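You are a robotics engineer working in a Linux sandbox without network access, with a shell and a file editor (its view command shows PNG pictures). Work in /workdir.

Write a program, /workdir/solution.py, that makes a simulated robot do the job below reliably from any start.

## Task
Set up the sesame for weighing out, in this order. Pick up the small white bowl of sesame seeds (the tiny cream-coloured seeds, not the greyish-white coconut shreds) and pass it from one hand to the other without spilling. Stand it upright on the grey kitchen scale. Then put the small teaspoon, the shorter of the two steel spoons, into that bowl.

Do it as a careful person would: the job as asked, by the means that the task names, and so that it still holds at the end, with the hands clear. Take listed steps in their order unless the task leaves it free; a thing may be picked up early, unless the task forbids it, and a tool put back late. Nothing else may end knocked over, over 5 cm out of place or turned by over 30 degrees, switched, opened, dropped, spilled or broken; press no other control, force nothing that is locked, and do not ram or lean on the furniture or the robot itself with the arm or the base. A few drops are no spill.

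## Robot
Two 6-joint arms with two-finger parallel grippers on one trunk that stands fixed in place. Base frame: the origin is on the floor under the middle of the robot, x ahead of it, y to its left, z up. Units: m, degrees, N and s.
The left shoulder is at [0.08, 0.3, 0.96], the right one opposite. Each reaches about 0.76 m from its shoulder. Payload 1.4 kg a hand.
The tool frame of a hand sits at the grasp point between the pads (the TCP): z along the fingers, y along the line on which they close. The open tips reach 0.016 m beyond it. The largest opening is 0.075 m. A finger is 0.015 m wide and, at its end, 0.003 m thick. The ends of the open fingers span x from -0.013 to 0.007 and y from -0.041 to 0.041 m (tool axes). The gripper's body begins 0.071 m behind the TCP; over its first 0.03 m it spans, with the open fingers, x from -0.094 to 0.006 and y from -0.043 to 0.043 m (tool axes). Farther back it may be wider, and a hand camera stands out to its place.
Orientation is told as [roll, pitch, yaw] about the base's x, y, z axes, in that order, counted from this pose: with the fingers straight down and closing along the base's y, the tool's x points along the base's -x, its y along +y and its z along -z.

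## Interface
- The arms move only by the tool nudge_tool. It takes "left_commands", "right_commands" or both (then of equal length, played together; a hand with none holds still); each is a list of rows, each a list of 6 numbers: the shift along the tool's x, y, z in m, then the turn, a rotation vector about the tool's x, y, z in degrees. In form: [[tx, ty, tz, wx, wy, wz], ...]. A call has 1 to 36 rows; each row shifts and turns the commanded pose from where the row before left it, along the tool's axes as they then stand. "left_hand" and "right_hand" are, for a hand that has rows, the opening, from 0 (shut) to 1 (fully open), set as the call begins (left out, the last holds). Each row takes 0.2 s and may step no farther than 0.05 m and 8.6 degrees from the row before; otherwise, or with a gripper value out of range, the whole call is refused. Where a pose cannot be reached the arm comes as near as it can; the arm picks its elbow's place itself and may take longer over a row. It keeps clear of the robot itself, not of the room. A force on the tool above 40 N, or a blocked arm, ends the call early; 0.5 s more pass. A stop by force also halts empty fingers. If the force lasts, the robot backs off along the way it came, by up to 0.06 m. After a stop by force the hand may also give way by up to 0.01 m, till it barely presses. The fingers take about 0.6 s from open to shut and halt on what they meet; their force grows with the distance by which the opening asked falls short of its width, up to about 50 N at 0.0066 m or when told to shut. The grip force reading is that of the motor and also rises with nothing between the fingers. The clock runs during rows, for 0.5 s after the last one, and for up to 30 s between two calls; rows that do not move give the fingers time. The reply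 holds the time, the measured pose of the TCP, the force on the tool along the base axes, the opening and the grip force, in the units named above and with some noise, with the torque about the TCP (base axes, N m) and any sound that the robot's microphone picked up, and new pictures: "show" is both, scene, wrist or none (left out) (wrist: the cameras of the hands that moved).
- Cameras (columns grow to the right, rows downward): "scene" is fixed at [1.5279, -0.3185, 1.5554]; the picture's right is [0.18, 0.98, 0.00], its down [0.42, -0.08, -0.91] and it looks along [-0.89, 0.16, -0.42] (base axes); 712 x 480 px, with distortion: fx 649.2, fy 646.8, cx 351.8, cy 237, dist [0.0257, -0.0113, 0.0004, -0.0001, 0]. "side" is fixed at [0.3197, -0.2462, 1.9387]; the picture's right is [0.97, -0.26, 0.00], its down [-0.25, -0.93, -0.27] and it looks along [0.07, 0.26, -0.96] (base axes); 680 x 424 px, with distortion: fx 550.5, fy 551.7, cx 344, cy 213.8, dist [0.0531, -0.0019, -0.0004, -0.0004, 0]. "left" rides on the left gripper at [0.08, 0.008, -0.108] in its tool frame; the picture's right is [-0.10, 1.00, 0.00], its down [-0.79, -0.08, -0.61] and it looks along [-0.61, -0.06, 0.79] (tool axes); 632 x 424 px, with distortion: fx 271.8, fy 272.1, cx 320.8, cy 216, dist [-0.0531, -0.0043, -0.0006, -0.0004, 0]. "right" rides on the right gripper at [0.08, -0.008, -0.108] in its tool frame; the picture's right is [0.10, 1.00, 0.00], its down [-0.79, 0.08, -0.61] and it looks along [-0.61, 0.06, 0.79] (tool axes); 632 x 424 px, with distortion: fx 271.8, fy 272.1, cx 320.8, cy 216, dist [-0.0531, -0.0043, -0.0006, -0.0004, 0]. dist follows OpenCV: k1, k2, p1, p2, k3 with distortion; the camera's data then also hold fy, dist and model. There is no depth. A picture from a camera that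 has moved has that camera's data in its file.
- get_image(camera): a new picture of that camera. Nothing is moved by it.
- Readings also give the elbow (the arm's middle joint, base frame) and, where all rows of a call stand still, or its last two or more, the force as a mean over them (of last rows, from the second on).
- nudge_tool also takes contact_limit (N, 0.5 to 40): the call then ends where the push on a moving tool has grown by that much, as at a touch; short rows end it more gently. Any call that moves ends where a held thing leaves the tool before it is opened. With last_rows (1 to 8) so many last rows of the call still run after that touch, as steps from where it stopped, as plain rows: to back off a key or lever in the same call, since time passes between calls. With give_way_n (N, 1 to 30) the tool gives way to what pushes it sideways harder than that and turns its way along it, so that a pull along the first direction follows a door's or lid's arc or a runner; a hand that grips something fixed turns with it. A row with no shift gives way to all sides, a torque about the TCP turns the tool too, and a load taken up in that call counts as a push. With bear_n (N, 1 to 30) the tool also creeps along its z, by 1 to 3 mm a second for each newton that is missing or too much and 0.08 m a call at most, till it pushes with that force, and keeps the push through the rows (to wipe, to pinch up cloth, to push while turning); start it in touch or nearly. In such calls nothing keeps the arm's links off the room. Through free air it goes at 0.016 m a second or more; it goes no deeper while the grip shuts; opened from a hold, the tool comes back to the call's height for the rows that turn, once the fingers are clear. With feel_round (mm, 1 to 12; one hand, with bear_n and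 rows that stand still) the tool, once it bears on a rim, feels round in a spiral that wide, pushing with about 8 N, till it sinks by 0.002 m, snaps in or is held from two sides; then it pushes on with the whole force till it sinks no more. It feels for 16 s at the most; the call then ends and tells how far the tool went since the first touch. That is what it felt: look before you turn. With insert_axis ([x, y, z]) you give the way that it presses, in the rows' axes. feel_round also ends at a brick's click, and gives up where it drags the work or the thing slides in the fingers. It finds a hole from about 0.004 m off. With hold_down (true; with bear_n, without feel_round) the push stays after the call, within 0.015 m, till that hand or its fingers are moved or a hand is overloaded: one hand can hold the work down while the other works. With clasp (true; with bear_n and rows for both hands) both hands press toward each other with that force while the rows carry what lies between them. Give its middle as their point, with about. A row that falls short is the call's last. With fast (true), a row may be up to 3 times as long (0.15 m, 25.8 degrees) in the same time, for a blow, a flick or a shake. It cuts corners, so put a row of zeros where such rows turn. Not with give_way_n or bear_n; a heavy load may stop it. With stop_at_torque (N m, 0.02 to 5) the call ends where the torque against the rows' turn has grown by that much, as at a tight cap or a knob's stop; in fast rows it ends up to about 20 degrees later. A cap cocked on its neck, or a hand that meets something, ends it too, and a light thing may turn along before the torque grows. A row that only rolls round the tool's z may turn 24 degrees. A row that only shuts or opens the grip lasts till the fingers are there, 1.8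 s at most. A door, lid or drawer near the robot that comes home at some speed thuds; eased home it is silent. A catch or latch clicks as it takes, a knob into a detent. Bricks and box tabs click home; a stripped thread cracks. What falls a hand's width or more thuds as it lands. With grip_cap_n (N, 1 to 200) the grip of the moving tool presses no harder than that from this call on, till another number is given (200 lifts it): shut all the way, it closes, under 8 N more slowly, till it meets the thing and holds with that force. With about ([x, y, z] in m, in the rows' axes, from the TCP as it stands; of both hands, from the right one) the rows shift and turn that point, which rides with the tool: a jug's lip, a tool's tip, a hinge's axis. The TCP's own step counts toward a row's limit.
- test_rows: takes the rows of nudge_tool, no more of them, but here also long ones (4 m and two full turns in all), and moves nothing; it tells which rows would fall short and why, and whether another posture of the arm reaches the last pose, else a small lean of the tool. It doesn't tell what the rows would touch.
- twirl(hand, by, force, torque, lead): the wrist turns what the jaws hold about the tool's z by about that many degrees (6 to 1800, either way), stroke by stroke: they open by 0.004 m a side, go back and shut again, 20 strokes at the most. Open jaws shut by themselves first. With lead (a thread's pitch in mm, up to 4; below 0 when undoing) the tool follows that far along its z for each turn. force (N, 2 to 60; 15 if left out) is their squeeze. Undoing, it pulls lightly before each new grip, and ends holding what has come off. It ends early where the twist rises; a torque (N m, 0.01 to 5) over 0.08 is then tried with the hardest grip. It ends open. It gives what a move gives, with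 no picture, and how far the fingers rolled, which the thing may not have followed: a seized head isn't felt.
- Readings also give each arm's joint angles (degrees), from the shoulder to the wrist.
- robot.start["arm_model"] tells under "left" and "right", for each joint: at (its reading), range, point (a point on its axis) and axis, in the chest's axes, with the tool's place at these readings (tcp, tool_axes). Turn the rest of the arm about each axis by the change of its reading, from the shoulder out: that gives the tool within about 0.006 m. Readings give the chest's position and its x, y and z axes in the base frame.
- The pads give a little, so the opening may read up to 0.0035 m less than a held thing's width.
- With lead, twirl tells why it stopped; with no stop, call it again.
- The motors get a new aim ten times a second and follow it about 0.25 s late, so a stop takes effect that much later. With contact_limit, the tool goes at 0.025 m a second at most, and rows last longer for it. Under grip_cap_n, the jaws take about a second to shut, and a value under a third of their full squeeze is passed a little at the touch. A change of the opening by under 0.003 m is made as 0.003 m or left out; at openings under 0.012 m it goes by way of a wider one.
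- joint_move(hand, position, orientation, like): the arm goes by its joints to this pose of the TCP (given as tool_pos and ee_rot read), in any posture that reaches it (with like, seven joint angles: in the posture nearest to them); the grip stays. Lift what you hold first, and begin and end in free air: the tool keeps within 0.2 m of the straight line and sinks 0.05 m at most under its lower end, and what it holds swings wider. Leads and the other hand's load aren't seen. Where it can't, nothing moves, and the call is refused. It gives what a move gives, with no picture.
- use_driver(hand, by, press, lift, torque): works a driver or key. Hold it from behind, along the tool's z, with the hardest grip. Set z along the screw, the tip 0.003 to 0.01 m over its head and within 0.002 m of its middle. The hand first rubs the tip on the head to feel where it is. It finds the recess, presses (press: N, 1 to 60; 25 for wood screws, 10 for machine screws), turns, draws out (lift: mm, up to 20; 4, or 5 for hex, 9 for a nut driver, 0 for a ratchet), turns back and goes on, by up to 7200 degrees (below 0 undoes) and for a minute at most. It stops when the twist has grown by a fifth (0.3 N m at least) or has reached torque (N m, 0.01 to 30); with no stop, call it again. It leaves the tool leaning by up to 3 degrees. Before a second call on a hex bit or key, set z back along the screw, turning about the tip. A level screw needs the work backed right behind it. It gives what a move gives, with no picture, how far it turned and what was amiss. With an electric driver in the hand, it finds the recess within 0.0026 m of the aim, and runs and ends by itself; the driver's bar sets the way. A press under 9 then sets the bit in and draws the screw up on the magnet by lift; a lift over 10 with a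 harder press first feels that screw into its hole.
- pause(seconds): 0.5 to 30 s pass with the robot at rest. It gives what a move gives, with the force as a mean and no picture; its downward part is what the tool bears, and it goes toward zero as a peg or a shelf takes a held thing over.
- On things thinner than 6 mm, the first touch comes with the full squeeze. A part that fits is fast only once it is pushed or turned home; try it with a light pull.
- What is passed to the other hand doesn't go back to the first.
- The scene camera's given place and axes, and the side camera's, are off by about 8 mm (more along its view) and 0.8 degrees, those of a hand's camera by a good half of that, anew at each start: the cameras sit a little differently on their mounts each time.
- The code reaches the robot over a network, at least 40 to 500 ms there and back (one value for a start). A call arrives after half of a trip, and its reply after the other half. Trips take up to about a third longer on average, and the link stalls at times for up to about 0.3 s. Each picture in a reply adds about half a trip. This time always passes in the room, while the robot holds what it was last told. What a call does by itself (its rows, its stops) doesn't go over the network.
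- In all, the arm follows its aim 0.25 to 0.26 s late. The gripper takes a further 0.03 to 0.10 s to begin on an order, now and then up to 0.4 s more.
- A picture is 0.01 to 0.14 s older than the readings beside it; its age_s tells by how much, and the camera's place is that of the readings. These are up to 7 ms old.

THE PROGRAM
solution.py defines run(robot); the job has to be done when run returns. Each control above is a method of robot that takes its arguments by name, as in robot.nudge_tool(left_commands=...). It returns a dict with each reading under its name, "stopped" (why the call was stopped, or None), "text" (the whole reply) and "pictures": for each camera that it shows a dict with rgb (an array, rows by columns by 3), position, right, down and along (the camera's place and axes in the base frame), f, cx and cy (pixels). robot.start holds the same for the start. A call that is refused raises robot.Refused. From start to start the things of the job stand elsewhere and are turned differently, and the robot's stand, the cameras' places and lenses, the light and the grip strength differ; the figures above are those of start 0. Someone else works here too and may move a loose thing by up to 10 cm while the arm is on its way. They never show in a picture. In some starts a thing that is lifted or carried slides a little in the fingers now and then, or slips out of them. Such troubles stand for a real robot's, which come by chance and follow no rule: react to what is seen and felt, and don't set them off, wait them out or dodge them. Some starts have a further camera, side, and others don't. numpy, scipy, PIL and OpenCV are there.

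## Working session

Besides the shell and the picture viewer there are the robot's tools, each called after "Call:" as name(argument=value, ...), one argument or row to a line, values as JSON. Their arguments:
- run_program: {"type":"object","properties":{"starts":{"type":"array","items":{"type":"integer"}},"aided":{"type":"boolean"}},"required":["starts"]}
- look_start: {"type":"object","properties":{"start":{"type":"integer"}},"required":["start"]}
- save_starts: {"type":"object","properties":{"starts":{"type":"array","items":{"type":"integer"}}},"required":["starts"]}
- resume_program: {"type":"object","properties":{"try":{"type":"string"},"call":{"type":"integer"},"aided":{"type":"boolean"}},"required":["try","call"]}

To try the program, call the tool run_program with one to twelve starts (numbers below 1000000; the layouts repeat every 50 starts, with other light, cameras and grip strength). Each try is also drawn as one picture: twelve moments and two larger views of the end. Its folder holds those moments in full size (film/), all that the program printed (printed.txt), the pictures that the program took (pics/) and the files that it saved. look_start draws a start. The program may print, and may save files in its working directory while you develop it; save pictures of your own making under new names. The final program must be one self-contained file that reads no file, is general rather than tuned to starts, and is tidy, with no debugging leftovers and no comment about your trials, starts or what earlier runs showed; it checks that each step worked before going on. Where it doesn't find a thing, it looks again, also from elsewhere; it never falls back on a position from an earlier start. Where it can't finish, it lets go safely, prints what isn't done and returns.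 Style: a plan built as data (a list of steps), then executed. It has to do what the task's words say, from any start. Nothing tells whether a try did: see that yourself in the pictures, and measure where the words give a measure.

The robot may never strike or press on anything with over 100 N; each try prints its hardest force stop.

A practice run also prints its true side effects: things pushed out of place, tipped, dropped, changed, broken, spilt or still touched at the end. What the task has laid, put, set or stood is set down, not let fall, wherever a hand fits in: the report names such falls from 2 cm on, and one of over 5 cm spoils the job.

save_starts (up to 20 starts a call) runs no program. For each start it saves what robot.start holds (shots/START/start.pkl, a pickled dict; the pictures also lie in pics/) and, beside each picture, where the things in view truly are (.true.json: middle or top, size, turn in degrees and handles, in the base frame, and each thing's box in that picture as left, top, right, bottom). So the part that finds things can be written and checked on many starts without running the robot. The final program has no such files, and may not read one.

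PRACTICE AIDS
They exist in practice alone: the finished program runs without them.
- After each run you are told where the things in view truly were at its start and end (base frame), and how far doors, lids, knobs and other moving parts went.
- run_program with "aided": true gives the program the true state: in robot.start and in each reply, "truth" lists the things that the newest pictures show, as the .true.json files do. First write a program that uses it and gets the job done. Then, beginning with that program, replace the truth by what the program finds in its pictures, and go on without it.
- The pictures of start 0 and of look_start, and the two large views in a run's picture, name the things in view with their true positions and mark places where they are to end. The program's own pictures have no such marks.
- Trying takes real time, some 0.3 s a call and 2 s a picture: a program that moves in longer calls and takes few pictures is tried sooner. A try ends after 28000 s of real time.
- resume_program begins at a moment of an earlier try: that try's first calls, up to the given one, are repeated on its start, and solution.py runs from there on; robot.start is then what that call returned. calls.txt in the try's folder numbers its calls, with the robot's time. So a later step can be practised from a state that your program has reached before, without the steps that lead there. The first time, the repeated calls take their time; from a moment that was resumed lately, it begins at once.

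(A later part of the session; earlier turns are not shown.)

```bash
cd /workdir; cat dev/src/00_head.py dev/src/10_arm.py
```

```text
"""Set up the sesame for weighing: hand the bowl over, stand it on the scale, add the teaspoon.

The arms' own readings are some degrees off, so the hand cameras first map the stone pattern of
the counter. Matching later pictures to that map tells where a hand really is. All lengths are in
metres and all poses are 4 x 4 matrices in the base frame unless stated otherwise.
"""
from contextlib import suppress
from dataclasses import dataclass
from itertools import combinations

import cv2
import numpy as np
from scipy.ndimage import map_coordinates
from scipy.optimize import least_squares
from scipy.spatial import cKDTree
from scipy.spatial.transform import Rotation

COUNTER = 0.900          # height of the worktop
BOWL_RADIUS = 0.0570
BOWL_HEIGHT = 0.0485
BOWL_WEIGHT = 2.1        # N, with its filling
WALL_LEAN = 25.0         # degrees by which the bowl's wall leans out at the rim
SCALE_SIZE = (0.17, 0.22)
SCALE_HEIGHT = 0.018
SCALE_CORNER = 0.015
# Along the teaspoon from its handle to its head: place, half width and height of its top.
SPOON_SHAPE = np.array([[-65, 4.5, 2], [-56, 4.8, 2], [-46, 4.8, 2.5], [-36, 4.4, 4], [-26, 4, 6], [-16, 3.4, 8],
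                        [-6, 2.8, 10], [4, 2.3, 11.5], [14, 2.2, 13], [34, 11, 9], [47, 14.5, 9], [60, 11, 9]]) / 1000
MAX_OPENING = 0.075
HANDS = {"left": 1, "right": -1}
UP = np.array([0.0, 0.0, 1.0])
FINGERS_DOWN = np.diag([-1.0, 1.0, -1.0])


class Trouble(Exception):
    """A step did not work out."""


# ---------------------------------------------------------------- geometry

def pose(rotation, position):
    position = np.asarray(position, float)
    out = np.zeros(np.broadcast_shapes(rotation.shape[:-2], position.shape[:-1]) + (4, 4))
    out[..., :3, :3], out[..., :3, 3], out[..., 3, 3] = rotation, position, 1.0
    return out


def level(position, yaw):
    return pose(turn(np.asarray(yaw)[..., None] * UP), position)


def yaw_of(frame):
    return np.arctan2(frame[1, 0], frame[0, 0])


def tilt_of(frame):
    return np.degrees(np.arccos(min(frame[2, 2], 1.0)))


def inverse(frame):
    return np.linalg.inv(frame)


def turn(vector):
    return Rotation.from_rotvec(vector).as_matrix()


def turn_vector(rotation):
    return Rotation.from_matrix(rotation).as_rotvec()


def unit(vector):
    return vector / np.linalg.norm(vector, axis=-1, keepdims=True)


def length(vector):
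    return np.linalg.norm(vector, axis=-1)


def heading(angle):
    """Level unit vectors at these angles (radians) from the base's x."""
    return np.stack([np.cos(angle), np.sin(angle), 0.0 * angle], axis=-1)


def placed(frame, points):
    """Points of a frame, or of many frames, in the frame's parent."""
    return points @ np.swapaxes(frame[..., :3, :3], -1, -2) + frame[..., None, :3, 3]


def shifted(frame, shift):
    return pose(frame[..., :3, :3], frame[..., :3, 3] + shift)


def nudged(frame, change):
    """The frame shifted by change[:3] and turned about its origin by change[3:]."""
    return pose(turn(change[3:]) @ frame[..., :3, :3], frame[..., :3, 3] + change[:3])


def difference(goal, frame):
    """The change that takes frame to goal (see nudged)."""
    spin = turn_vector(goal[..., :3, :3] @ np.swapaxes(frame[..., :3, :3], -1, -2))
    return np.concatenate([goal[..., :3, 3] - frame[..., :3, 3], spin], axis=-1)


def from_axes(axes, position):
    left, _, right = np.linalg.svd(np.array(axes, float).T)
    return pose(left @ right, position)


def combos(*values):
    """All combinations of the given values, one flat array for each."""
    return [grid.ravel() for grid in np.meshgrid(*values, indexing="ij")]


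def resampled(rows, marks, at):
    """The rows, which lie at the marks, interpolated at other places."""
    return np.stack([np.interp(at, marks, column) for column in rows.T], axis=-1)


def blur(image, sigma):
    return cv2.GaussianBlur(image.astype(np.float32), (0, 0), sigma)


def sample(image, pixels):
    return map_coordinates(image, [pixels[..., 1], pixels[..., 0]], order=1, mode="nearest")


# ---------------------------------------------------------------- arms

PARK = np.radians([-15, 0, 75, 76, 90, 0])
SURVEY = np.radians([[0, 5, 68, 76, 88, 0], [25, 5, 72, 74, 100, 45], [42, 15, 62, 72, 95, 20],
                     [30, 32, 50, 72, 85, -75], [18, 30, 55, 72, 80, 75]])
POSTURES = np.random.default_rng(0).uniform(np.radians([-25, -10, 35, 0, 45, -105]),
                                            np.radians([70, 70, 125, 81, 135, 105]), (30000, 6))
NO_BALLS = np.zeros((0, 4))


def pose_key(frames):
    return np.concatenate([frames[..., :3, 3], 0.15 * frames[..., :3, 1], 0.15 * frames[..., :3, 2]], axis=-1)


class Chain:
    """Kinematics of one arm; every method takes many postures at once."""
    USED = [0, 1, 3, 4, 5, 6]
    WEIGHT = np.array([1, 1, 1, 0.2, 0.2, 0.2])

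    def __init__(self, model, chest):
        self.zero = np.radians(model["at"])[self.USED]
        self.low, self.high = np.radians(model["range"])[self.USED].T
        self.low, self.high = self.low + 0.03, self.high - 0.03
        self.low[2] = np.radians(22.0)  # the elbow never straightens
        self.points = np.array(model["point"])[self.USED] + chest
        self.axes = unit(np.array(model["axis"])[self.USED])
        self.tool = from_axes(model["tool_axes"], np.array(model["tcp"]) + chest)
        self.skews = [np.cross(np.eye(3), axis) for axis in self.axes]

    def links(self, joints):
        """The tool's pose, and a point on each joint's axis and that axis."""
        frame = np.broadcast_to(np.eye(4), joints.shape[:-1] + (4, 4))
        points, axes = [], []
        for index, (point, axis, skew) in enumerate(zip(self.points, self.axes, self.skews)):
            points.append(frame[..., :3, :3] @ point + frame[..., :3, 3])
            axes.append(frame[..., :3, :3] @ axis)
            angle = (joints[..., index] - self.zero[index])[..., None, None]
            spin = np.eye(3) + np.sin(angle) * skew + (1 - np.cos(angle)) * (skew @ skew)
            frame = frame @ pose(spin, point - spin @ point)
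        return frame @ self.tool, np.stack(points, -2), np.stack(axes, -2)

    def forward(self, joints):
        return self.links(joints)[0]

    def solve(self, goals, seed, rounds=30, weight=WEIGHT):
        """Joints for these tool poses, and whether they reach them."""
        joints = np.broadcast_to(seed, goals.shape[:-2] + (6,)).copy()
        for _ in range(rounds):
            tool, points, axes = self.links(joints)
            error = difference(goals, tool) * weight
            moves = np.cross(axes, tool[..., None, :3, 3] - points)
            jacobian = np.concatenate([moves, axes], axis=-1) * weight
            normal = jacobian @ np.swapaxes(jacobian, -1, -2) + 1e-4 * np.eye(6)
            step = np.linalg.solve(normal, jacobian @ error[..., None])[..., 0]
            step *= 0.4 / np.maximum(0.4, np.abs(step).max(axis=-1, keepdims=True))
            joints = np.clip(joints + step, self.low, self.high)
        return joints, length(difference(goals, self.forward(joints)) * weight) < 5e-4


class Arm:
    """One arm: where it really is, and how to command it there."""
    ROW_SHIFT, ROW_TURN, MAX_ROWS = 0.04, np.radians(7.0), 36
    STIFFNESS = np.array([80.0, 80.0, 80.0, 10.0, 10.0, 10.0])   # N m per radian
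    STICKING = np.radians([0.12, 0.5, 0.35, 0.15, 0.3, 0.35])    # lag that friction leaves

    def __init__(self, robot, name):
        self.robot, self.name, self.side = robot, name, HANDS[name]
        self.chain = Chain(robot.start["arm_model"][name], np.array(robot.start["chest position"]))
        self.lookup = cKDTree(pose_key(self.chain.forward(POSTURES)))
        self.offsets = np.zeros(6)  # real joint angles less the readings
        self.drift = np.zeros(6)    # what the last located picture added to the pose
        self.slack = np.zeros(6)    # lead of the command against friction
        self.trim = np.zeros(6)     # further lead, learnt while settling
        self.load = None            # where in the tool's frame a bowl's weight acts
        self.held = None            # the pose of a held thing in the tool's frame
        self.cargo = NO_BALLS       # balls that cover that thing, in its own frame
        self.eye = None             # the camera in the tool's frame
        self.read(robot.start)
        self.command = self.reading

    def read(self, reply):
        angles = Rotation.from_euler("xyz", reply[self.name + "_ee_rot"], degrees=True)
        self.reading = pose(angles.as_matrix() @ FINGERS_DOWN, reply[self.name + "_tool_pos"])
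        rough = np.radians(reply[self.name + "_joint angles"])[Chain.USED]
        self.read_joints = self.chain.solve(self.reading, rough, rounds=2)[0]
        self.opening = reply[self.name + "_opening"]
        self.reply = reply

    @property
    def joints(self):
        return self.read_joints + self.offsets

    @property
    def pose(self):
        return self.forward(self.joints)

    def forward(self, joints):
        return nudged(self.chain.forward(joints), self.drift)

    def solve(self, goals, seed=None):
        """Real joints for these poses, and the room (radians) that they leave to the joints' ends."""
        seed = self.joints if seed is None else seed
        joints, reached = self.chain.solve(nudged(goals, -self.drift), seed)
        return joints, np.where(reached, self.room(joints), -1.0)

    def reach(self, goals):
        """Like solve, for poses anywhere over the counter."""
        return self.solve(goals, POSTURES[self.lookup.query(pose_key(goals))[1]])

    def raised(self, joints, height):
        """Joints with the tool straight above its place at these; it tilts where it has to."""
        goal = shifted(self.chain.forward(joints), np.multiply.outer(height, UP))
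        upright, reached = self.chain.solve(goal, joints)
        tilted = self.chain.solve(goal, joints, weight=np.array([1, 1, 1, 0.03, 0.03, 0.03]))[0]
        return np.where(reached[..., None], upright, tilted)

    def rise(self, height, opening=None):
        self.play(self.raised(self.joints, np.linspace(0, height, 8)), 0.08, opening)

    def room(self, joints):
        rooms = [np.minimum(angles - self.chain.low, self.chain.high - angles)
                 for angles in (joints, joints - self.offsets)]
        return np.minimum(*rooms).min(axis=-1)

    def sag(self, joints):
        """How far the joints give under the load."""
        if self.load is None:
            return 0.0
        tools, points, axes = self.chain.links(joints)
        torques = np.cross(placed(tools, self.load[None]) - points, -BOWL_WEIGHT * UP)
        return (torques * axes).sum(axis=-1) / self.STIFFNESS

    def commands(self, path):
        """The joint commands under which the soft, sticking joints follow a path."""
        steps = np.diff(np.vstack([self.joints, path]), axis=0)
        leads = []
        for step in steps:
            self.slack = np.clip(self.slack + 1.7 * step, -self.STICKING, self.STICKING)
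            self.trim = self.trim * np.exp(-2 * np.abs(step).max())
            leads.append(self.slack + self.trim)
        return np.clip(path - self.offsets - self.sag(path) + leads, self.chain.low, self.chain.high)

    def play(self, path, speed=0.2, opening=None):
        """Follow a path of real joint angles, starting and ending gently."""
        first = self.chain.solve(self.command, self.read_joints, rounds=5)[0]
        path = np.vstack([first, self.commands(np.atleast_2d(path))])
        dense = resampled(path, np.arange(len(path)), np.linspace(0, len(path) - 1, 8 * len(path)))
        tools = self.chain.forward(dense)
        steps = difference(tools[1:], tools[:-1])
        share = min(1.0, 0.2 * speed / self.ROW_SHIFT)
        cost = np.max([length(steps[:, :3]) / self.ROW_SHIFT, length(steps[:, 3:]) / self.ROW_TURN,
                       np.abs(np.diff(dense, axis=0)).max(axis=1) / 0.2], axis=0) / share
        progress = np.concatenate([[0.0], np.cumsum(cost + 1e-9)])
        count = int(np.ceil(progress[-1] * np.pi / 2)) + 1
        stops = progress[-1] * (1 - np.cos(np.pi * np.minimum(np.arange(1, count + 2) / count, 1))) / 2
        aims = self.chain.forward(resampled(dense, progress, stops))
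        for row in range(0, len(aims), self.MAX_ROWS):
            self.send(aims[row:row + self.MAX_ROWS], opening)

    def send(self, aims, opening=None):
        steps = inverse(np.concatenate([self.command[None], aims[:-1]])) @ aims
        rows = np.hstack([steps[:, :3, 3], np.degrees(turn_vector(steps[:, :3, :3]))])
        call = {self.name + "_commands": rows.tolist()}
        if opening is not None:
            call[self.name + "_hand"] = opening / MAX_OPENING
        self.read(self.robot.nudge_tool(**call))
        if self.reply["stopped"] or "out of reach" in self.reply["text"]:
            self.command, self.slack, self.trim = self.reading, np.zeros(6), np.zeros(6)
            raise Trouble(f"the {self.name} arm was stopped: {self.reply['stopped'] or 'out of reach'}")
        self.command = aims[-1]

    def line(self, *goals, start=None):
        """Joints along straight lines through the goals; None where these are out of reach."""
        path = [self.joints if start is None else start]
        poses, last = [], self.forward(path[0])
        for goal in goals:
            change = difference(goal, last)
            count = 2 + int(length(change[:3]) / 0.01 + length(change[3:]) / 0.05)
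            poses += [nudged(last, change * part) for part in np.linspace(0, 1, count)[1:]]
            last = goal
        for goal in nudged(np.array(poses), -self.drift):
            joints, reached = self.chain.solve(goal, path[-1], rounds=6)
            if not reached and length(difference(goal, self.chain.forward(joints)) * Chain.WEIGHT) > 0.004:
                return None
            path.append(joints)
        return np.array(path[1:])

    def glide(self, *goals, speed=0.1, opening=None):
        path = self.line(*goals)
        if path is None:
            raise Trouble(f"the {self.name} arm cannot reach along its way")
        self.play(path, speed, opening)

    def settle(self, goal, within=0.0015):
        """Lead the command on until the joints, which stick, have brought the tool to the goal."""
        joints = self.solve(goal)[0]
        for _ in range(4):
            error = difference(goal, self.pose)
            if length(error[:3]) < within and length(error[3:]) < 0.015:
                break
            missing = joints - self.joints
            self.trim = np.clip(self.trim + 0.7 * missing * (missing * self.slack > 0), -0.04, 0.04)
            self.play(joints, speed=0.05)

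    def grip(self, opening):
        self.send(np.array([self.command] * 5), opening)

    @property
    def gripping(self):
        return 0.0015 < self.opening < 0.012

    def forget_thing(self):
        self.load, self.held, self.cargo = None, None, NO_BALLS

    def snap(self):
        """A new picture from this hand's camera, taken at rest."""
        self.read(self.robot.pause(seconds=0.5))
        return View(self.robot.get_image(camera=self.name)["pictures"][self.name], self)
```

```bash
cd /workdir; cat dev/src/20_view.py dev/src/30_map.py dev/src/40_find.py
```

```text
# ---------------------------------------------------------------- pictures

# A finger's outline: its outer edge as (z, thickness), its inner face's far edge as (z, x).
FINGER_FRONT = 0.008
FINGER_OUTER = np.array([[11, 2.2], [5, 3.3], [-1, 4.3], [-9, 5.7], [-17, 8.0], [-25, 11.3], [-33, 14.6],
                         [-41, 18.2], [-47, 20.7]]) / 1000
FINGER_INNER = np.array([[11, -8.6], [7, -12.0], [3, -15.4], [-1, -18.3], [-6, -21.0], [-11, -26.0],
                         [-17, -30.0], [-23, -33.1]]) / 1000


def finger_edges(opening):
    """Polylines in the tool's frame along the edges of both fingers."""
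    edges = []
    for sign in (-1, 1):
        face = sign * opening / 2
        edges.append(np.array([[FINGER_FRONT, face + sign * thick, z] for z, thick in FINGER_OUTER]))
        edges.append(np.array([[x, face, z] for z, x in FINGER_INNER]))
        edges.append(np.array([[0.006, face + sign * y, 0.0157] for y in (0.0008, 0.0012)]))
    return edges


class View:
    """A picture from a hand's camera, with the camera's pose."""

    def __init__(self, picture, arm):
        self.rgb, self.arm = np.asarray(picture["rgb"]), arm
        self.read_joints, self.opening = arm.read_joints, arm.opening
        self.focal = np.array([picture["f"], picture.get("fy", picture["f"])])
        self.centre = np.array([picture["cx"], picture["cy"]])
        self.distortion = np.array(picture.get("dist", np.zeros(5)), float)
        self.size = np.array(self.rgb.shape[1::-1])
        if arm.eye is None:
            stated = from_axes([picture["right"], picture["down"], picture["along"]], picture["position"])
            arm.eye = inverse(arm.reading) @ stated
        self.pose = arm.pose @ arm.eye
        self.free = self.free_of_hand()
        self.shine = np.log(blur(self.rgb[..., 2], 0.8) + 15)  # steel is brighter and bluer than the stone

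    def project(self, points, camera=None):
        """Pixels of these points; points out of the camera's field land far outside the picture."""
        local = placed(inverse(self.pose if camera is None else camera), points)
        x, y = np.moveaxis(local[..., :2] / np.maximum(local[..., 2:], 1e-4), -1, 0)
        k1, k2, p1, p2, k3 = self.distortion
        r2 = np.minimum(x * x + y * y, 3.0)
        radial = 1 + r2 * (k1 + r2 * (k2 + r2 * k3))
        u = x * radial + 2 * p1 * np.clip(x * y, -2, 2) + p2 * (r2 + 2 * np.minimum(x * x, 3))
        v = y * radial + 2 * p2 * np.clip(x * y, -2, 2) + p1 * (r2 + 2 * np.minimum(y * y, 3))
        return np.clip(np.stack([u, v], axis=-1) * self.focal + self.centre, -3000, 3000)

    def free_of_hand(self):
        """Mask of the pixels that the hand itself does not cover."""
        covered = np.zeros(self.rgb.shape[:2], np.uint8)
        edges, half = finger_edges(self.opening), self.opening / 2
        parts = [np.column_stack(combos([0.008, -0.09], [-0.062, 0.062], [-0.062, -0.11]))]
        for sign, finger in ((-1, edges[:3]), (1, edges[3:])):
            root = combos([0.008, -0.07], [sign * half, sign * (half + 0.023)], [-0.05, -0.07])
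            parts.append(np.vstack(finger + [np.column_stack(root)]))
        for part in parts:
            outline = cv2.convexHull(self.project(part, self.arm.eye).astype(np.int32))
            cv2.fillConvexPoly(covered, outline, 1)
        covered[[0, -1], :] = covered[:, [0, -1]] = 0
        free = cv2.dilate(covered, np.ones((9, 9), np.uint8)) == 0
        free[[0, -1], :] = free[:, [0, -1]] = False
        return free

    def hide(self, middles, radii):
        """Leave out the pixels that these balls cover."""
        free = self.free.astype(np.uint8)
        depths = placed(inverse(self.pose), middles)[:, 2]
        for pixel, radius, depth in zip(self.project(middles).astype(int).tolist(), radii, depths):
            if depth > radius:
                cv2.circle(free, pixel, int(self.focal[0] * radius / depth), 0, -1)
        self.free = free > 0

    def shows(self, pixels):
        column, row = np.moveaxis(np.clip(np.rint(pixels), 0, self.size - 1).astype(int), -1, 0)
        return self.free[row, column]

    def detail(self, points, camera=None):
        """The length on a level surface that one pixel covers at these points, at its worst."""
        local = placed(inverse(self.pose if camera is None else camera), points)
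        drop = (self.pose if camera is None else camera)[..., None, 2, 3] - points[..., 2]
        return length(local) * np.abs(local[..., 2]) / np.maximum(drop, 1e-3) / self.focal[0]

    def flatten(self, points):
        """The picture's colours at a grid of points, and where these are in view."""
        pixels = self.project(points).astype(np.float32)
        colours = cv2.remap(blur(self.rgb, 0.5), pixels[..., 0], pixels[..., 1], cv2.INTER_LINEAR)
        return colours, self.shows(pixels)


def find_fingers(arm, views):
    """Correct the camera's place on the hand, so that the open fingers' outline fits the pictures."""
    tensor = 0.0
    for view in views:
        shade = blur(np.log(view.rgb + 15.0), 1.0)
        shade = np.dstack([shade.mean(axis=2), 2 * (shade[..., 0] - shade[..., 2])])
        across, down = cv2.Sobel(shade, -1, 1, 0), cv2.Sobel(shade, -1, 0, 1)
        parts = np.stack([(across * across).sum(2), (across * down).sum(2), (down * down).sum(2)])
        tensor = tensor + parts / (parts[0] + parts[2] + 0.02) ** 0.75
    edges = finger_edges(MAX_OPENING)
    points = np.vstack(edges)
    ahead = points + 0.1 * np.vstack([np.gradient(edge, axis=0) for edge in edges])
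    dx, dy = unit(views[0].project(ahead, arm.eye) - views[0].project(points, arm.eye)).T
    best = np.zeros(3)
    for reach, count in ((0.013, 27), (0.0012, 9)):
        shifts = best + np.column_stack(combos(*[np.linspace(-reach, reach, count)] * 3))
        pixels = views[0].project(points + shifts[:, None], arm.eye)
        xx, xy, yy = (sample(part, pixels) for part in tensor)
        best = shifts[(xx * dy * dy - 2 * xy * dx * dy + yy * dx * dx).mean(axis=1).argmax()]
    arm.eye = shifted(arm.eye, -best)
    for view in views:
        view.free = view.free_of_hand()


# ---------------------------------------------------------------- the counter's pattern as a map

class CounterMap:
    """The stone pattern seen from above; it calibrates the arms and locates later pictures."""
    CELL = 0.0015
    CORNER = np.array([0.25, -0.66])
    SHAPE = (480, 880)

    def __init__(self):
        self.pattern = self.known = None

    @classmethod
    def points(cls, cells, height=COUNTER):
        flat = cls.CORNER + cls.CELL * np.asarray(cells)
        return np.concatenate([flat, np.full(flat.shape[:-1] + (1,), height)], axis=-1)

    @classmethod
    def grid(cls, height=COUNTER):
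        return cls.points(np.moveaxis(np.indices(cls.SHAPE), 0, -1), height)

    def pattern_of(self, view):
        """The view's stone pattern at even contrast, and how much each cell of it is worth."""
        grid = self.grid()
        colours, seen = view.flatten(grid)
        detail = view.detail(grid)
        seen &= detail < 0.0045
        if not seen.any():
            return np.zeros(self.SHAPE, np.float32), np.zeros(self.SHAPE)
        grey = colours.mean(axis=2)
        seen &= blur(grey, 1.0) < 2.2 * np.percentile(grey[seen], 25) + 35
        seen = cv2.erode(seen.astype(np.float32), np.ones((5, 5), np.uint8))

        def mean(image, sigma):
            return blur(image * seen, sigma) / (blur(seen, sigma) + 1e-3)

        redness = colours[..., 0] - 0.5 * colours[..., 2]
        pattern = mean(redness, 0.8) - mean(redness, 5.0)
        return seen * pattern / np.sqrt(mean(pattern ** 2, 10.0) + 1), seen / (detail + 0.001) ** 3

    @staticmethod
    def match(pattern, worth, other, other_worth, search, step):
        """Cells of one pattern, and where the patches round them lie in the other."""
        half = 11
        side = 2 * half + 1
        filled = cv2.blur((worth > 0).astype(np.float32), (side, side)) > 0.8
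        filled &= cv2.blur((other_worth > 0).astype(np.float32), (side + search, side + search)) > 0.4
        margin = half + search
        other = np.pad(other, margin)
        pairs = []
        for row, column in step * np.argwhere(filled[::step, ::step]):
            patch = pattern[max(row - half, 0):row + half + 1, max(column - half, 0):column + half + 1]
            if patch.shape != (side, side):
                continue
            window = other[row:row + 2 * margin + 1, column:column + 2 * margin + 1]
            scores = cv2.matchTemplate(window, patch, cv2.TM_CCORR) / (np.linalg.norm(patch) * side + 1e-6)
            _, best, _, (b, a) = cv2.minMaxLoc(scores)
            if best > 0.4 and 0 < a < 2 * search and 0 < b < 2 * search:
                lines = (scores[a - 1:a + 2, b], scores[a, b - 1:b + 2])
                da, db = ((low - high) / (2 * (low - 2 * top + high) - 1e-9) for low, top, high in lines)
                pairs.append((row, column, row + a + da - search, column + b + db - search))
        pairs = np.array(pairs).reshape(-1, 4)
        if len(pairs) >= 12:
            _, agree = cv2.findHomography(pairs[:, :2], pairs[:, 2:], cv2.RANSAC, 1.5)
            if agree is not None and agree.sum() >= max(12, 0.2 * len(pairs)):
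                return pairs[agree.ravel() > 0]
        return pairs[:0]

    def rays(self, view, cells):
        return unit(placed(inverse(view.pose), self.points(cells)))

    def build(self, views):
        """Fit the arms' joint offsets and the views' poses so that the views' patterns agree."""
        arms = list(dict.fromkeys(view.arm for view in views))
        eyes = [arm.eye for arm in arms]
        spread = np.concatenate([np.tile([0.04] * 6 + [0.001] * 3 + [0.008] * 3, len(arms)),
                                 np.tile([0.0008] * 3 + [0.0025] * 3, len(views))])
        split = 12 * len(arms)
        state = np.zeros(len(spread))
        state[:split].reshape(-1, 12)[:, :6] = [arm.offsets / 0.04 for arm in arms]

        def apply(state):
            values = state * spread
            for arm, eye, own in zip(arms, eyes, values[:split].reshape(-1, 12)):
                arm.offsets, arm.eye = own[:6], pose(turn(own[9:]), own[6:9]) @ eye
            for arm in arms:
                mine = [index for index, view in enumerate(views) if view.arm is arm]
                cameras = arm.chain.forward(np.array([views[i].read_joints for i in mine]) + arm.offsets) @ arm.eye
                for index, camera in zip(mine, cameras):
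                    views[index].pose = nudged(camera, values[split + 6 * index:][:6])

        def errors(state, links):
            apply(state)
            out = [0.5 * state[:split], 0.5 * state[split:]]
            for one, rays, other, other_rays in links:
                rays = rays @ one.pose[:3, :3].T
                points = one.pose[:3, 3] + rays * (COUNTER - one.pose[2, 3]) / rays[:, 2:]
                out.append(one.focal[0] * (unit(placed(inverse(other.pose), points)) - other_rays).ravel())
            return np.concatenate(out)

        apply(state)
        for search in (50, 25, 5):
            patterns = {view: self.pattern_of(view) for view in views}
            links = []
            for one, other in combinations(views, 2):
                pairs = self.match(*patterns[one], *patterns[other], search, 12)
                pairs = pairs[::1 + len(pairs) // 60]
                if len(pairs):
                    links.append((one, self.rays(one, pairs[:, :2]), other, self.rays(other, pairs[:, 2:])))
            if not links:
                raise Trouble("the counter's pattern cannot be made out")
            state = least_squares(errors, state, args=(links,), loss="soft_l1", max_nfev=25).x
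            apply(state)
        linked = [view for view in views if any(view is end for link in links for end in link[::2])]
        patterns, worths = np.array([self.pattern_of(view) for view in linked]).swapaxes(0, 1)
        self.known = worths.sum(axis=0)
        self.pattern = ((patterns * worths).sum(axis=0) / (self.known + 1e-9)).astype(np.float32)
        return linked

    def locate(self, view):
        """Refine a view's pose against the map. True if enough of the pattern was found."""
        guess = view.pose
        spread = np.array([0.004] * 3 + [0.015] * 3)
        state = np.zeros(6)

        def errors(state, rays, points):
            seen = unit(placed(inverse(nudged(guess, state * spread)), points))
            return np.concatenate([state, view.focal[0] * (seen - rays).ravel()])

        for search in (20, 4):
            pairs = self.match(*self.pattern_of(view), self.pattern, self.known, search, 7)
            if len(pairs) < 25:
                view.pose = guess
                return False
            given = (self.rays(view, pairs[:, :2]), self.points(pairs[:, 2:]))
            state = least_squares(errors, state, args=given, loss="soft_l1", max_nfev=25).x
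            view.pose = nudged(guess, state * spread)
        view.matches = len(pairs)
        return True


# ---------------------------------------------------------------- finding the bowl

def rim_points(rim, count=90, radius=BOWL_RADIUS):
    return placed(rim, radius * heading(np.linspace(0, 2 * np.pi, count, endpoint=False)))


def edge_field(image, sigma, faint):
    """The image's gradient along rows and columns, levelled so that every clear edge counts alike."""
    smooth = blur(np.log(image + 25.0), sigma)
    field = np.stack([cv2.Sobel(smooth, -1, 0, 1), cv2.Sobel(smooth, -1, 1, 0)]) / 8
    return field / (np.hypot(*field) + faint)


def find_bowls(views, height):
    """Middles of the white rims that lie level at this height, the clearest first."""
    grid = CounterMap.grid(height)
    cells = np.indices((91, 91)) - 45.0
    distance = np.hypot(*cells) + 1e-6
    ring = np.exp(-0.5 * (distance - BOWL_RADIUS / CounterMap.CELL) ** 2)
    ring /= ring.sum()
    total, worth = np.zeros((2,) + CounterMap.SHAPE)
    for view in views:
        colours, seen = view.flatten(grid)
        weight = seen / np.maximum(view.detail(grid) / 0.002, 1) ** 3
        grey = colours.mean(axis=2)
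        bright = np.clip(blur(grey, 1.5) / 120, 0, 1)
        for part, direction in zip(edge_field(grey, 0.8, 0.015), cells / distance):
            total -= cv2.filter2D(part * bright * weight, -1, direction * ring)
        worth += cv2.filter2D(weight, -1, ring)
    score = total / (worth + 0.15)
    bowls = []
    for _ in range(10):
        cell = np.unravel_index(score.argmax(), score.shape)
        if score[cell] < 0.25:
            break
        bowls.append(grid[cell])
        score[length(grid - grid[cell]) < 1.8 * BOWL_RADIUS] = 0
    return bowls


def creaminess(views, middle):
    """The share of a bowl's filling that is as bright and as cream-coloured as sesame."""
    x, y = combos(*[np.linspace(-0.032, 0.032, 25)] * 2)
    disc = np.column_stack([x, y, 0 * x])[np.hypot(x, y) < 0.032] + middle
    shares, weights = [0.0], [1e-3]
    for view in views:
        sight = unit(middle - view.pose[:3, 3])
        pixels = view.project(disc + 0.008 * (sight - UP) * [1, 1, 0])
        wall = view.project(rim_points(pose(np.eye(3), middle), radius=BOWL_RADIUS - 0.003))
        if view.shows(pixels).mean() < 0.7 or view.shows(wall).mean() < 0.5 or sight[2] > -0.4:
            continue
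        filling, china = (np.stack([sample(view.rgb[..., c].astype(float), at[view.shows(at)]) for c in range(3)], -1)
                          for at in (pixels, wall))
        white = np.median(china[china.sum(axis=1) >= np.median(china.sum(axis=1))], axis=0)
        red, green, blue = (filling / white).T
        cream = (green > 0.93) & (blue < 0.97 * green) & (blue > 0.6 * red) & (red < 1.25 * green)
        unclipped = np.where(filling[:, 1] < 250, 1.0, np.where(filling[:, 2] < 245, 0.3, 0.02))
        shares.append(np.average(cream, weights=unclipped))
        weights.append(unclipped.mean() * (0.002 / view.detail(middle[None])[0]) ** 2)
    return np.average(shares, weights=weights)


def fit_rim(views, rim, spread, reach=0.006):
    """Fit the rim's pose to its outer edge in the views. Also gives the share of it that was matched."""
    spread = np.array(spread, float)
    state = np.zeros(5)

    def moved(state):
        return nudged(rim, np.append(state * spread, 0.0))

    def errors(state, finds):
        points = rim_points(moved(state))
        return np.concatenate([((view.project(points[which]) - pixels) * normals).sum(axis=1)
                               for view, which, pixels, normals in finds])

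    def costs(state, finds, width):
        misses = errors(state, finds)
        return np.concatenate([state, np.sign(misses) * np.sqrt(np.log1p((misses / width) ** 2))])

    shades = [blur(view.rgb.mean(axis=2) / 150, 0.7) for view in views]
    for window in (reach, reach / 2, 0.002):
        finds = []
        for view, shade in zip(views, shades):
            pixels = view.project(rim_points(moved(state)))
            along = unit(np.roll(pixels, -1, axis=0) - np.roll(pixels, 1, axis=0) + 1e-9)
            normals = along[:, ::-1] * [1, -1]
            normals *= np.sign(((pixels - pixels.mean(axis=0)) * normals).sum())
            span = max(2.0, window * view.focal[0] / length(rim[:3, 3] - view.pose[:3, 3]))
            steps = np.arange(-span, span, 0.25)
            scan = pixels[:, None] + steps[:, None] * normals[:, None]
            drop = sample(shade, scan - 0.7 * normals[:, None]) - sample(shade, scan + 0.7 * normals[:, None])
            best = (np.sqrt(np.maximum(drop, 0)) * (1 - 0.5 * (steps / span) ** 2)).argmax(axis=1)
            which = np.flatnonzero(view.shows(scan).all(axis=1) & (drop[np.arange(len(best)), best] > 0.04))
            finds.append((view, which, scan[which, best[which]], normals[which]))
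        state = least_squares(costs, state, args=(finds, max(0.8, span / 4)), max_nfev=30).x
    shown = sum(view.shows(view.project(rim_points(moved(state)))).sum() for view in views)
    return moved(state), np.sum(np.abs(errors(state, finds)) < 1.2) / max(shown, 40)
```

```bash
cd /workdir; cat dev/src/45_find2.py dev/src/50_plan.py
```

```text
# ---------------------------------------------------------------- finding the scale and the teaspoon

def peaks(score, count, apart):
    """Cells of the highest local maxima."""
    cells = np.argwhere(score >= cv2.dilate(score, np.ones((apart, apart), np.uint8)))
    return cells[np.argsort(-score[tuple(cells.T)])[:count]]


def find_scale(views):
    """The pose of the middle of the scale's top, a bright rounded rectangle; None if it isn't seen."""
    grid = CounterMap.grid(COUNTER + SCALE_HEIGHT)[::2, ::2]
    fields, worth = np.zeros((2,) + grid.shape[:2], np.float32), np.zeros(grid.shape[:2], np.float32)
    for view in views:
        colours, seen = view.flatten(grid)
        weight = cv2.erode(seen.astype(np.float32), np.ones((5, 5))) / np.maximum(view.detail(grid) / 0.002, 1) ** 3
        fields += edge_field(colours[..., 2], 1.0, 0.05) * weight
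        worth += weight
    fields /= worth + 0.02
    seen = worth / (worth + 0.02)
    x, y = (np.indices((101, 101)) - 50.0) * 2 * CounterMap.CELL
    best, found = 0.45, None
    for yaw in np.radians(np.arange(0, 180, 3)):
        across = np.abs(x * np.cos(yaw) + y * np.sin(yaw)) - SCALE_SIZE[0] / 2 + SCALE_CORNER
        along = np.abs(y * np.cos(yaw) - x * np.sin(yaw)) - SCALE_SIZE[1] / 2 + SCALE_CORNER
        outside = np.hypot(np.maximum(across, 0), np.maximum(along, 0)) - SCALE_CORNER
        outline = np.exp(-0.5 * (outside / 0.002) ** 2)
        outline /= outline.sum()
        normals = unit(np.stack(np.gradient(outside), axis=-1) + 1e-12) * outline[..., None]
        score = -sum(cv2.filter2D(field, -1, normal, borderType=cv2.BORDER_CONSTANT)
                     for field, normal in zip(fields, np.moveaxis(normals, -1, 0)))
        score /= 0.4 + 0.6 * cv2.filter2D(seen, -1, outline, borderType=cv2.BORDER_CONSTANT)
        if score.max() > best:
            best, found = score.max(), level(grid[np.unravel_index(score.argmax(), score.shape)], yaw)
    find_scale.best = best
    return found


def spoon_scores(views, spoons):
    """How well the teaspoon's outline, at each of these poses, parts bright steel from dark stone."""
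    along, half, height = SPOON_SHAPE.T
    middle = np.column_stack([along, 0 * along, height])
    sides = np.column_stack([0 * half, half + 0.004, 0 * half])
    ends = np.array([0, 0, -1])
    beyond = middle[ends] + np.outer([-0.011, -0.022, 0.017], [1, 0, 0])
    model = np.stack([np.vstack([middle, middle[ends]]), np.vstack([middle + sides, beyond]),
                      np.vstack([middle - sides, beyond])])
    points = placed(spoons, model.reshape(-1, 3)).reshape((len(spoons),) + model.shape)
    total, worth = np.zeros((2, len(spoons), model.shape[1]))
    for view in views:
        pixels = view.project(points.reshape(-1, 3)).reshape(points.shape[:-1] + (2,))
        weight = view.shows(pixels).all(axis=1) * (0.002 / view.detail(spoons[:, :3, 3])[:, None]) ** 3
        inside, left, right = np.moveaxis(sample(view.shine, pixels), 1, 0)
        total += weight * np.tanh((inside - np.maximum(left, right)) / 0.5)
        worth += weight
    handle, head, tips = np.split(total / (worth + 0.03), [len(middle) - 3, len(middle)], axis=1)
    return 0.45 * handle.mean(axis=1) + 0.3 * head.mean(axis=1) + 0.25 * tips.mean(axis=1)


def refit_spoon(views, spoon, reach):
    """The spoon's pose refined round a guess, and its score."""
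    for size in (reach, 0.003):
        steps = np.linspace(-1, 1, 11)
        along, across, yaw = combos(size * steps, size * steps, 20 * size * steps)
        changes = np.column_stack([along, across, 0 * yaw, yaw])
        scores = spoon_scores(views, spoon @ level(changes[:, :3], yaw))
        change = np.average(changes, axis=0, weights=np.exp((scores - scores.max()) / 0.02))
        spoon = spoon @ level(change[:3], change[3])
    return spoon, scores.max()


def find_spoon(views):
    """The teaspoon's pose on the counter, its x toward the head; None if it isn't seen."""
    grid = CounterMap.grid(COUNTER + SPOON_SHAPE[-2, 2])
    total, worth = np.zeros((2,) + CounterMap.SHAPE, np.float32)
    for view in views:
        pixels = view.project(grid)
        weight = view.shows(pixels) * (0.002 / view.detail(grid)) ** 3
        total += sample(view.shine, pixels) * weight
        worth += weight
    seen = np.minimum(worth / 0.05, 1)
    shine = total / (worth + 1e-9)
    blobs = seen * (blur(shine * seen, 5) / (blur(seen, 5) + 1e-3) - blur(shine * seen, 12) / (blur(seen, 12) + 1e-3))
    heads = grid[tuple(peaks(blobs, 80, 9).T)] * [1, 1, 0] + COUNTER * UP
    index, yaw = combos(np.arange(len(heads)), np.radians(np.arange(0, 360, 3)))
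    spoons = level(heads[index] - SPOON_SHAPE[-2, 0] * heading(yaw), yaw)
    scores = spoon_scores(views, spoons).reshape(len(heads), -1)
    guesses = spoons.reshape(scores.shape + (4, 4))[np.arange(len(heads)), scores.argmax(axis=1)]
    fits = [refit_spoon(views, guess, 0.008) for guess in guesses[np.argsort(-scores.max(axis=1))[:8]]]
    find_spoon.fits = fits
    spoon, score = max(fits, key=lambda fit: fit[1])
    return spoon if score > 0.55 else None


# ---------------------------------------------------------------- shapes and grasps

RIM_ON_COUNTER = COUNTER + BOWL_HEIGHT
RIM_ON_SCALE = RIM_ON_COUNTER + SCALE_HEIGHT
RIM_CARRIED = RIM_ON_SCALE + 0.022
PINCH_OPENING = 0.028
HOVER = 0.05
BOWL_BALLS = np.array([(0.041 * np.cos(a), 0.041 * np.sin(a), -0.012, 0.017) for a in np.arange(12) * np.pi / 6]
                      + [(0, 0, -0.02, 0.029)])
SPOON_BALLS = np.array([(along, 0, height / 2, half + 0.002) for along, half, height in SPOON_SHAPE[::2]])
FINGER_END = np.array([[8, 0, 11], [6, 0, 15.7], [-8.6, 0, 11], [-12, 0, 7]]) / 1000


@dataclass
class Block:
    """Something on the counter: a rectangle with rounded corners, up to a height."""
    frame: np.ndarray
    half: tuple
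    corner: float
    top: float

    def outside(self, points):
        local = np.abs((points - self.frame[:3, 3]) @ self.frame[:3, :2]) - self.half
        return length(np.maximum(local, 0)) + np.minimum(local.max(axis=-1), 0) - self.corner

    def distance(self, points):
        outside, over = self.outside(points), points[..., 2] - self.top
        return np.hypot(np.maximum(outside, 0), np.maximum(over, 0)) + np.minimum(np.maximum(outside, over), 0)


def bowl_block(rim):
    return Block(rim, (0, 0), BOWL_RADIUS + 0.001, rim[2, 3] + 0.002)


def scale_block(top):
    return Block(top, tuple(np.array(SCALE_SIZE) / 2), 0.0, top[2, 3] + 0.004)


def spoon_block(spoon):
    return Block(spoon, (0.058, 0), 0.013, spoon[2, 3] + 0.014)


BACK_OF_COUNTER = Block(level([1.25, 0, 0], 0.0), (0.5, 1.5), 0.0, COUNTER + 0.09)


def hand_balls(opening):
    """Balls (x, y, z, radius) in the tool's frame that cover the hand; the first four are the fingers' ends."""
    half = opening / 2
    fingers = [(-0.002, half + 0.001, 0.007, 0.009), (-0.008, half + 0.004, -0.020, 0.016),
               (-0.012, half + 0.008, -0.053, 0.022), (-0.045, half + 0.008, -0.060, 0.020),
               (-0.080, half + 0.008, -0.063, 0.015), (-0.014, 0.026, -0.086, 0.022), (-0.070, 0.026, -0.086, 0.025)]
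    body = [(-0.044, 0, -0.11, 0.04), (-0.044, 0, -0.16, 0.042), (-0.044, 0, -0.21, 0.045),
            (0.04, 0, -0.113, 0.014), (0.085, 0, -0.113, 0.022)]
    return np.array([(x, sign * y, z, radius) for x, y, z, radius in fingers for sign in (-1, 1)] + body)


def arm_balls(arm, joints, opening, cargo=True):
    """Middles and radii of balls that cover the hand, the forearm and what the hand holds."""
    tool, points, _ = arm.chain.links(joints)
    tool, hand = nudged(tool, arm.drift), hand_balls(opening)
    elbow, wrist = points[..., 2:3, :], points[..., 3:4, :]
    forearm = elbow + (wrist - elbow) * np.linspace(0, 1, 5)[:, None]
    middles, radii = [placed(tool, hand[:, :3]), forearm, points[..., 4:5, :]], [hand[:, 3], [0.05] * 6]
    if cargo and arm.held is not None:
        middles.append(placed(tool @ arm.held, arm.cargo[:, :3]))
        radii.append(arm.cargo[:, 3])
    return np.concatenate(middles, axis=-2), np.concatenate(radii)


def ball_gaps(middles, radii, others, other_radii):
    """The gap from each ball to the nearest of the others."""
    return (length(middles[..., :, None, :] - others[..., None, :, :]) - other_radii).min(axis=-1) - radii


def rim_grasps(azimuth, lean, flip, depth=0.006):
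    """Tool poses, in the frame of the rim, that pinch the wall, the fingers leaning along the rim."""
    out, slope = heading(azimuth), np.radians(WALL_LEAN)
    down = -np.sin(slope) * out - np.cos(slope) * UP
    y = flip[..., None] * (np.cos(slope) * out - np.sin(slope) * UP)
    z = np.cos(lean)[..., None] * down - np.sin(lean)[..., None] * np.cross(y, down)
    return pose(np.stack([np.cross(y, z), y, z], axis=-1), (BOWL_RADIUS - 0.002) * out + depth * down)


def off_rim(grasp, distance=HOVER):
    """A rim grasp drawn back along the bowl's wall."""
    slope = np.radians(WALL_LEAN)
    return shifted(grasp, distance * (np.sin(slope) * unit(grasp[..., :3, 3] * [1, 1, 0]) + np.cos(slope) * UP))


def spoon_grasps(pitch, roll, flip, along=-0.027):
    """Tool poses, in the spoon's frame, that pinch its handle with the fingertips just off the counter."""
    z = np.column_stack([np.sin(pitch), 0 * pitch, -np.cos(pitch)])
    y = np.outer(flip, [0, 1, 0])
    rotations = np.stack([np.cross(y, z), y, z], axis=-1)
    x, _, height = np.moveaxis(FINGER_END @ np.swapaxes(rotations, -1, -2), -1, 0)
    lowest = height.min(axis=1)
    bearing = np.maximum(lowest[:, None] + 0.006 - height, 0)
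    middle = (x * bearing).sum(axis=1) / bearing.sum(axis=1)
    return rolled(roll) @ pose(rotations, np.column_stack([along - middle, 0 * pitch, 0.0005 - lowest]))


def rolled(roll):
    """Turns about the line of the spoon's handle."""
    handle = pose(np.eye(3), [0, 0, 0.005])
    return handle @ pose(turn(np.outer(roll, [1, 0, 0])), np.zeros(3)) @ inverse(handle)


def spoon_rests(yaw, roll):
    """Poses of the spoon, in the frame of the rim, with its head down in the bowl and its handle over the rim."""
    return level(np.zeros(3), yaw) @ pose(turn([0, np.radians(32), 0]), [-0.046, 0, -0.001]) @ rolled(roll)


def comfort(room, gap):
    """How good a pose is, by the room of the joints and the gap to things; minus infinity if it won't do."""
    return np.where((room > 0.03) & (gap > 0.003), np.minimum(room, 0.3) + 10 * np.minimum(gap, 0.025), -np.inf)


def best_of(scores, count):
    order = np.argsort(-scores)[:count]
    return order[np.isfinite(scores[order])]
```

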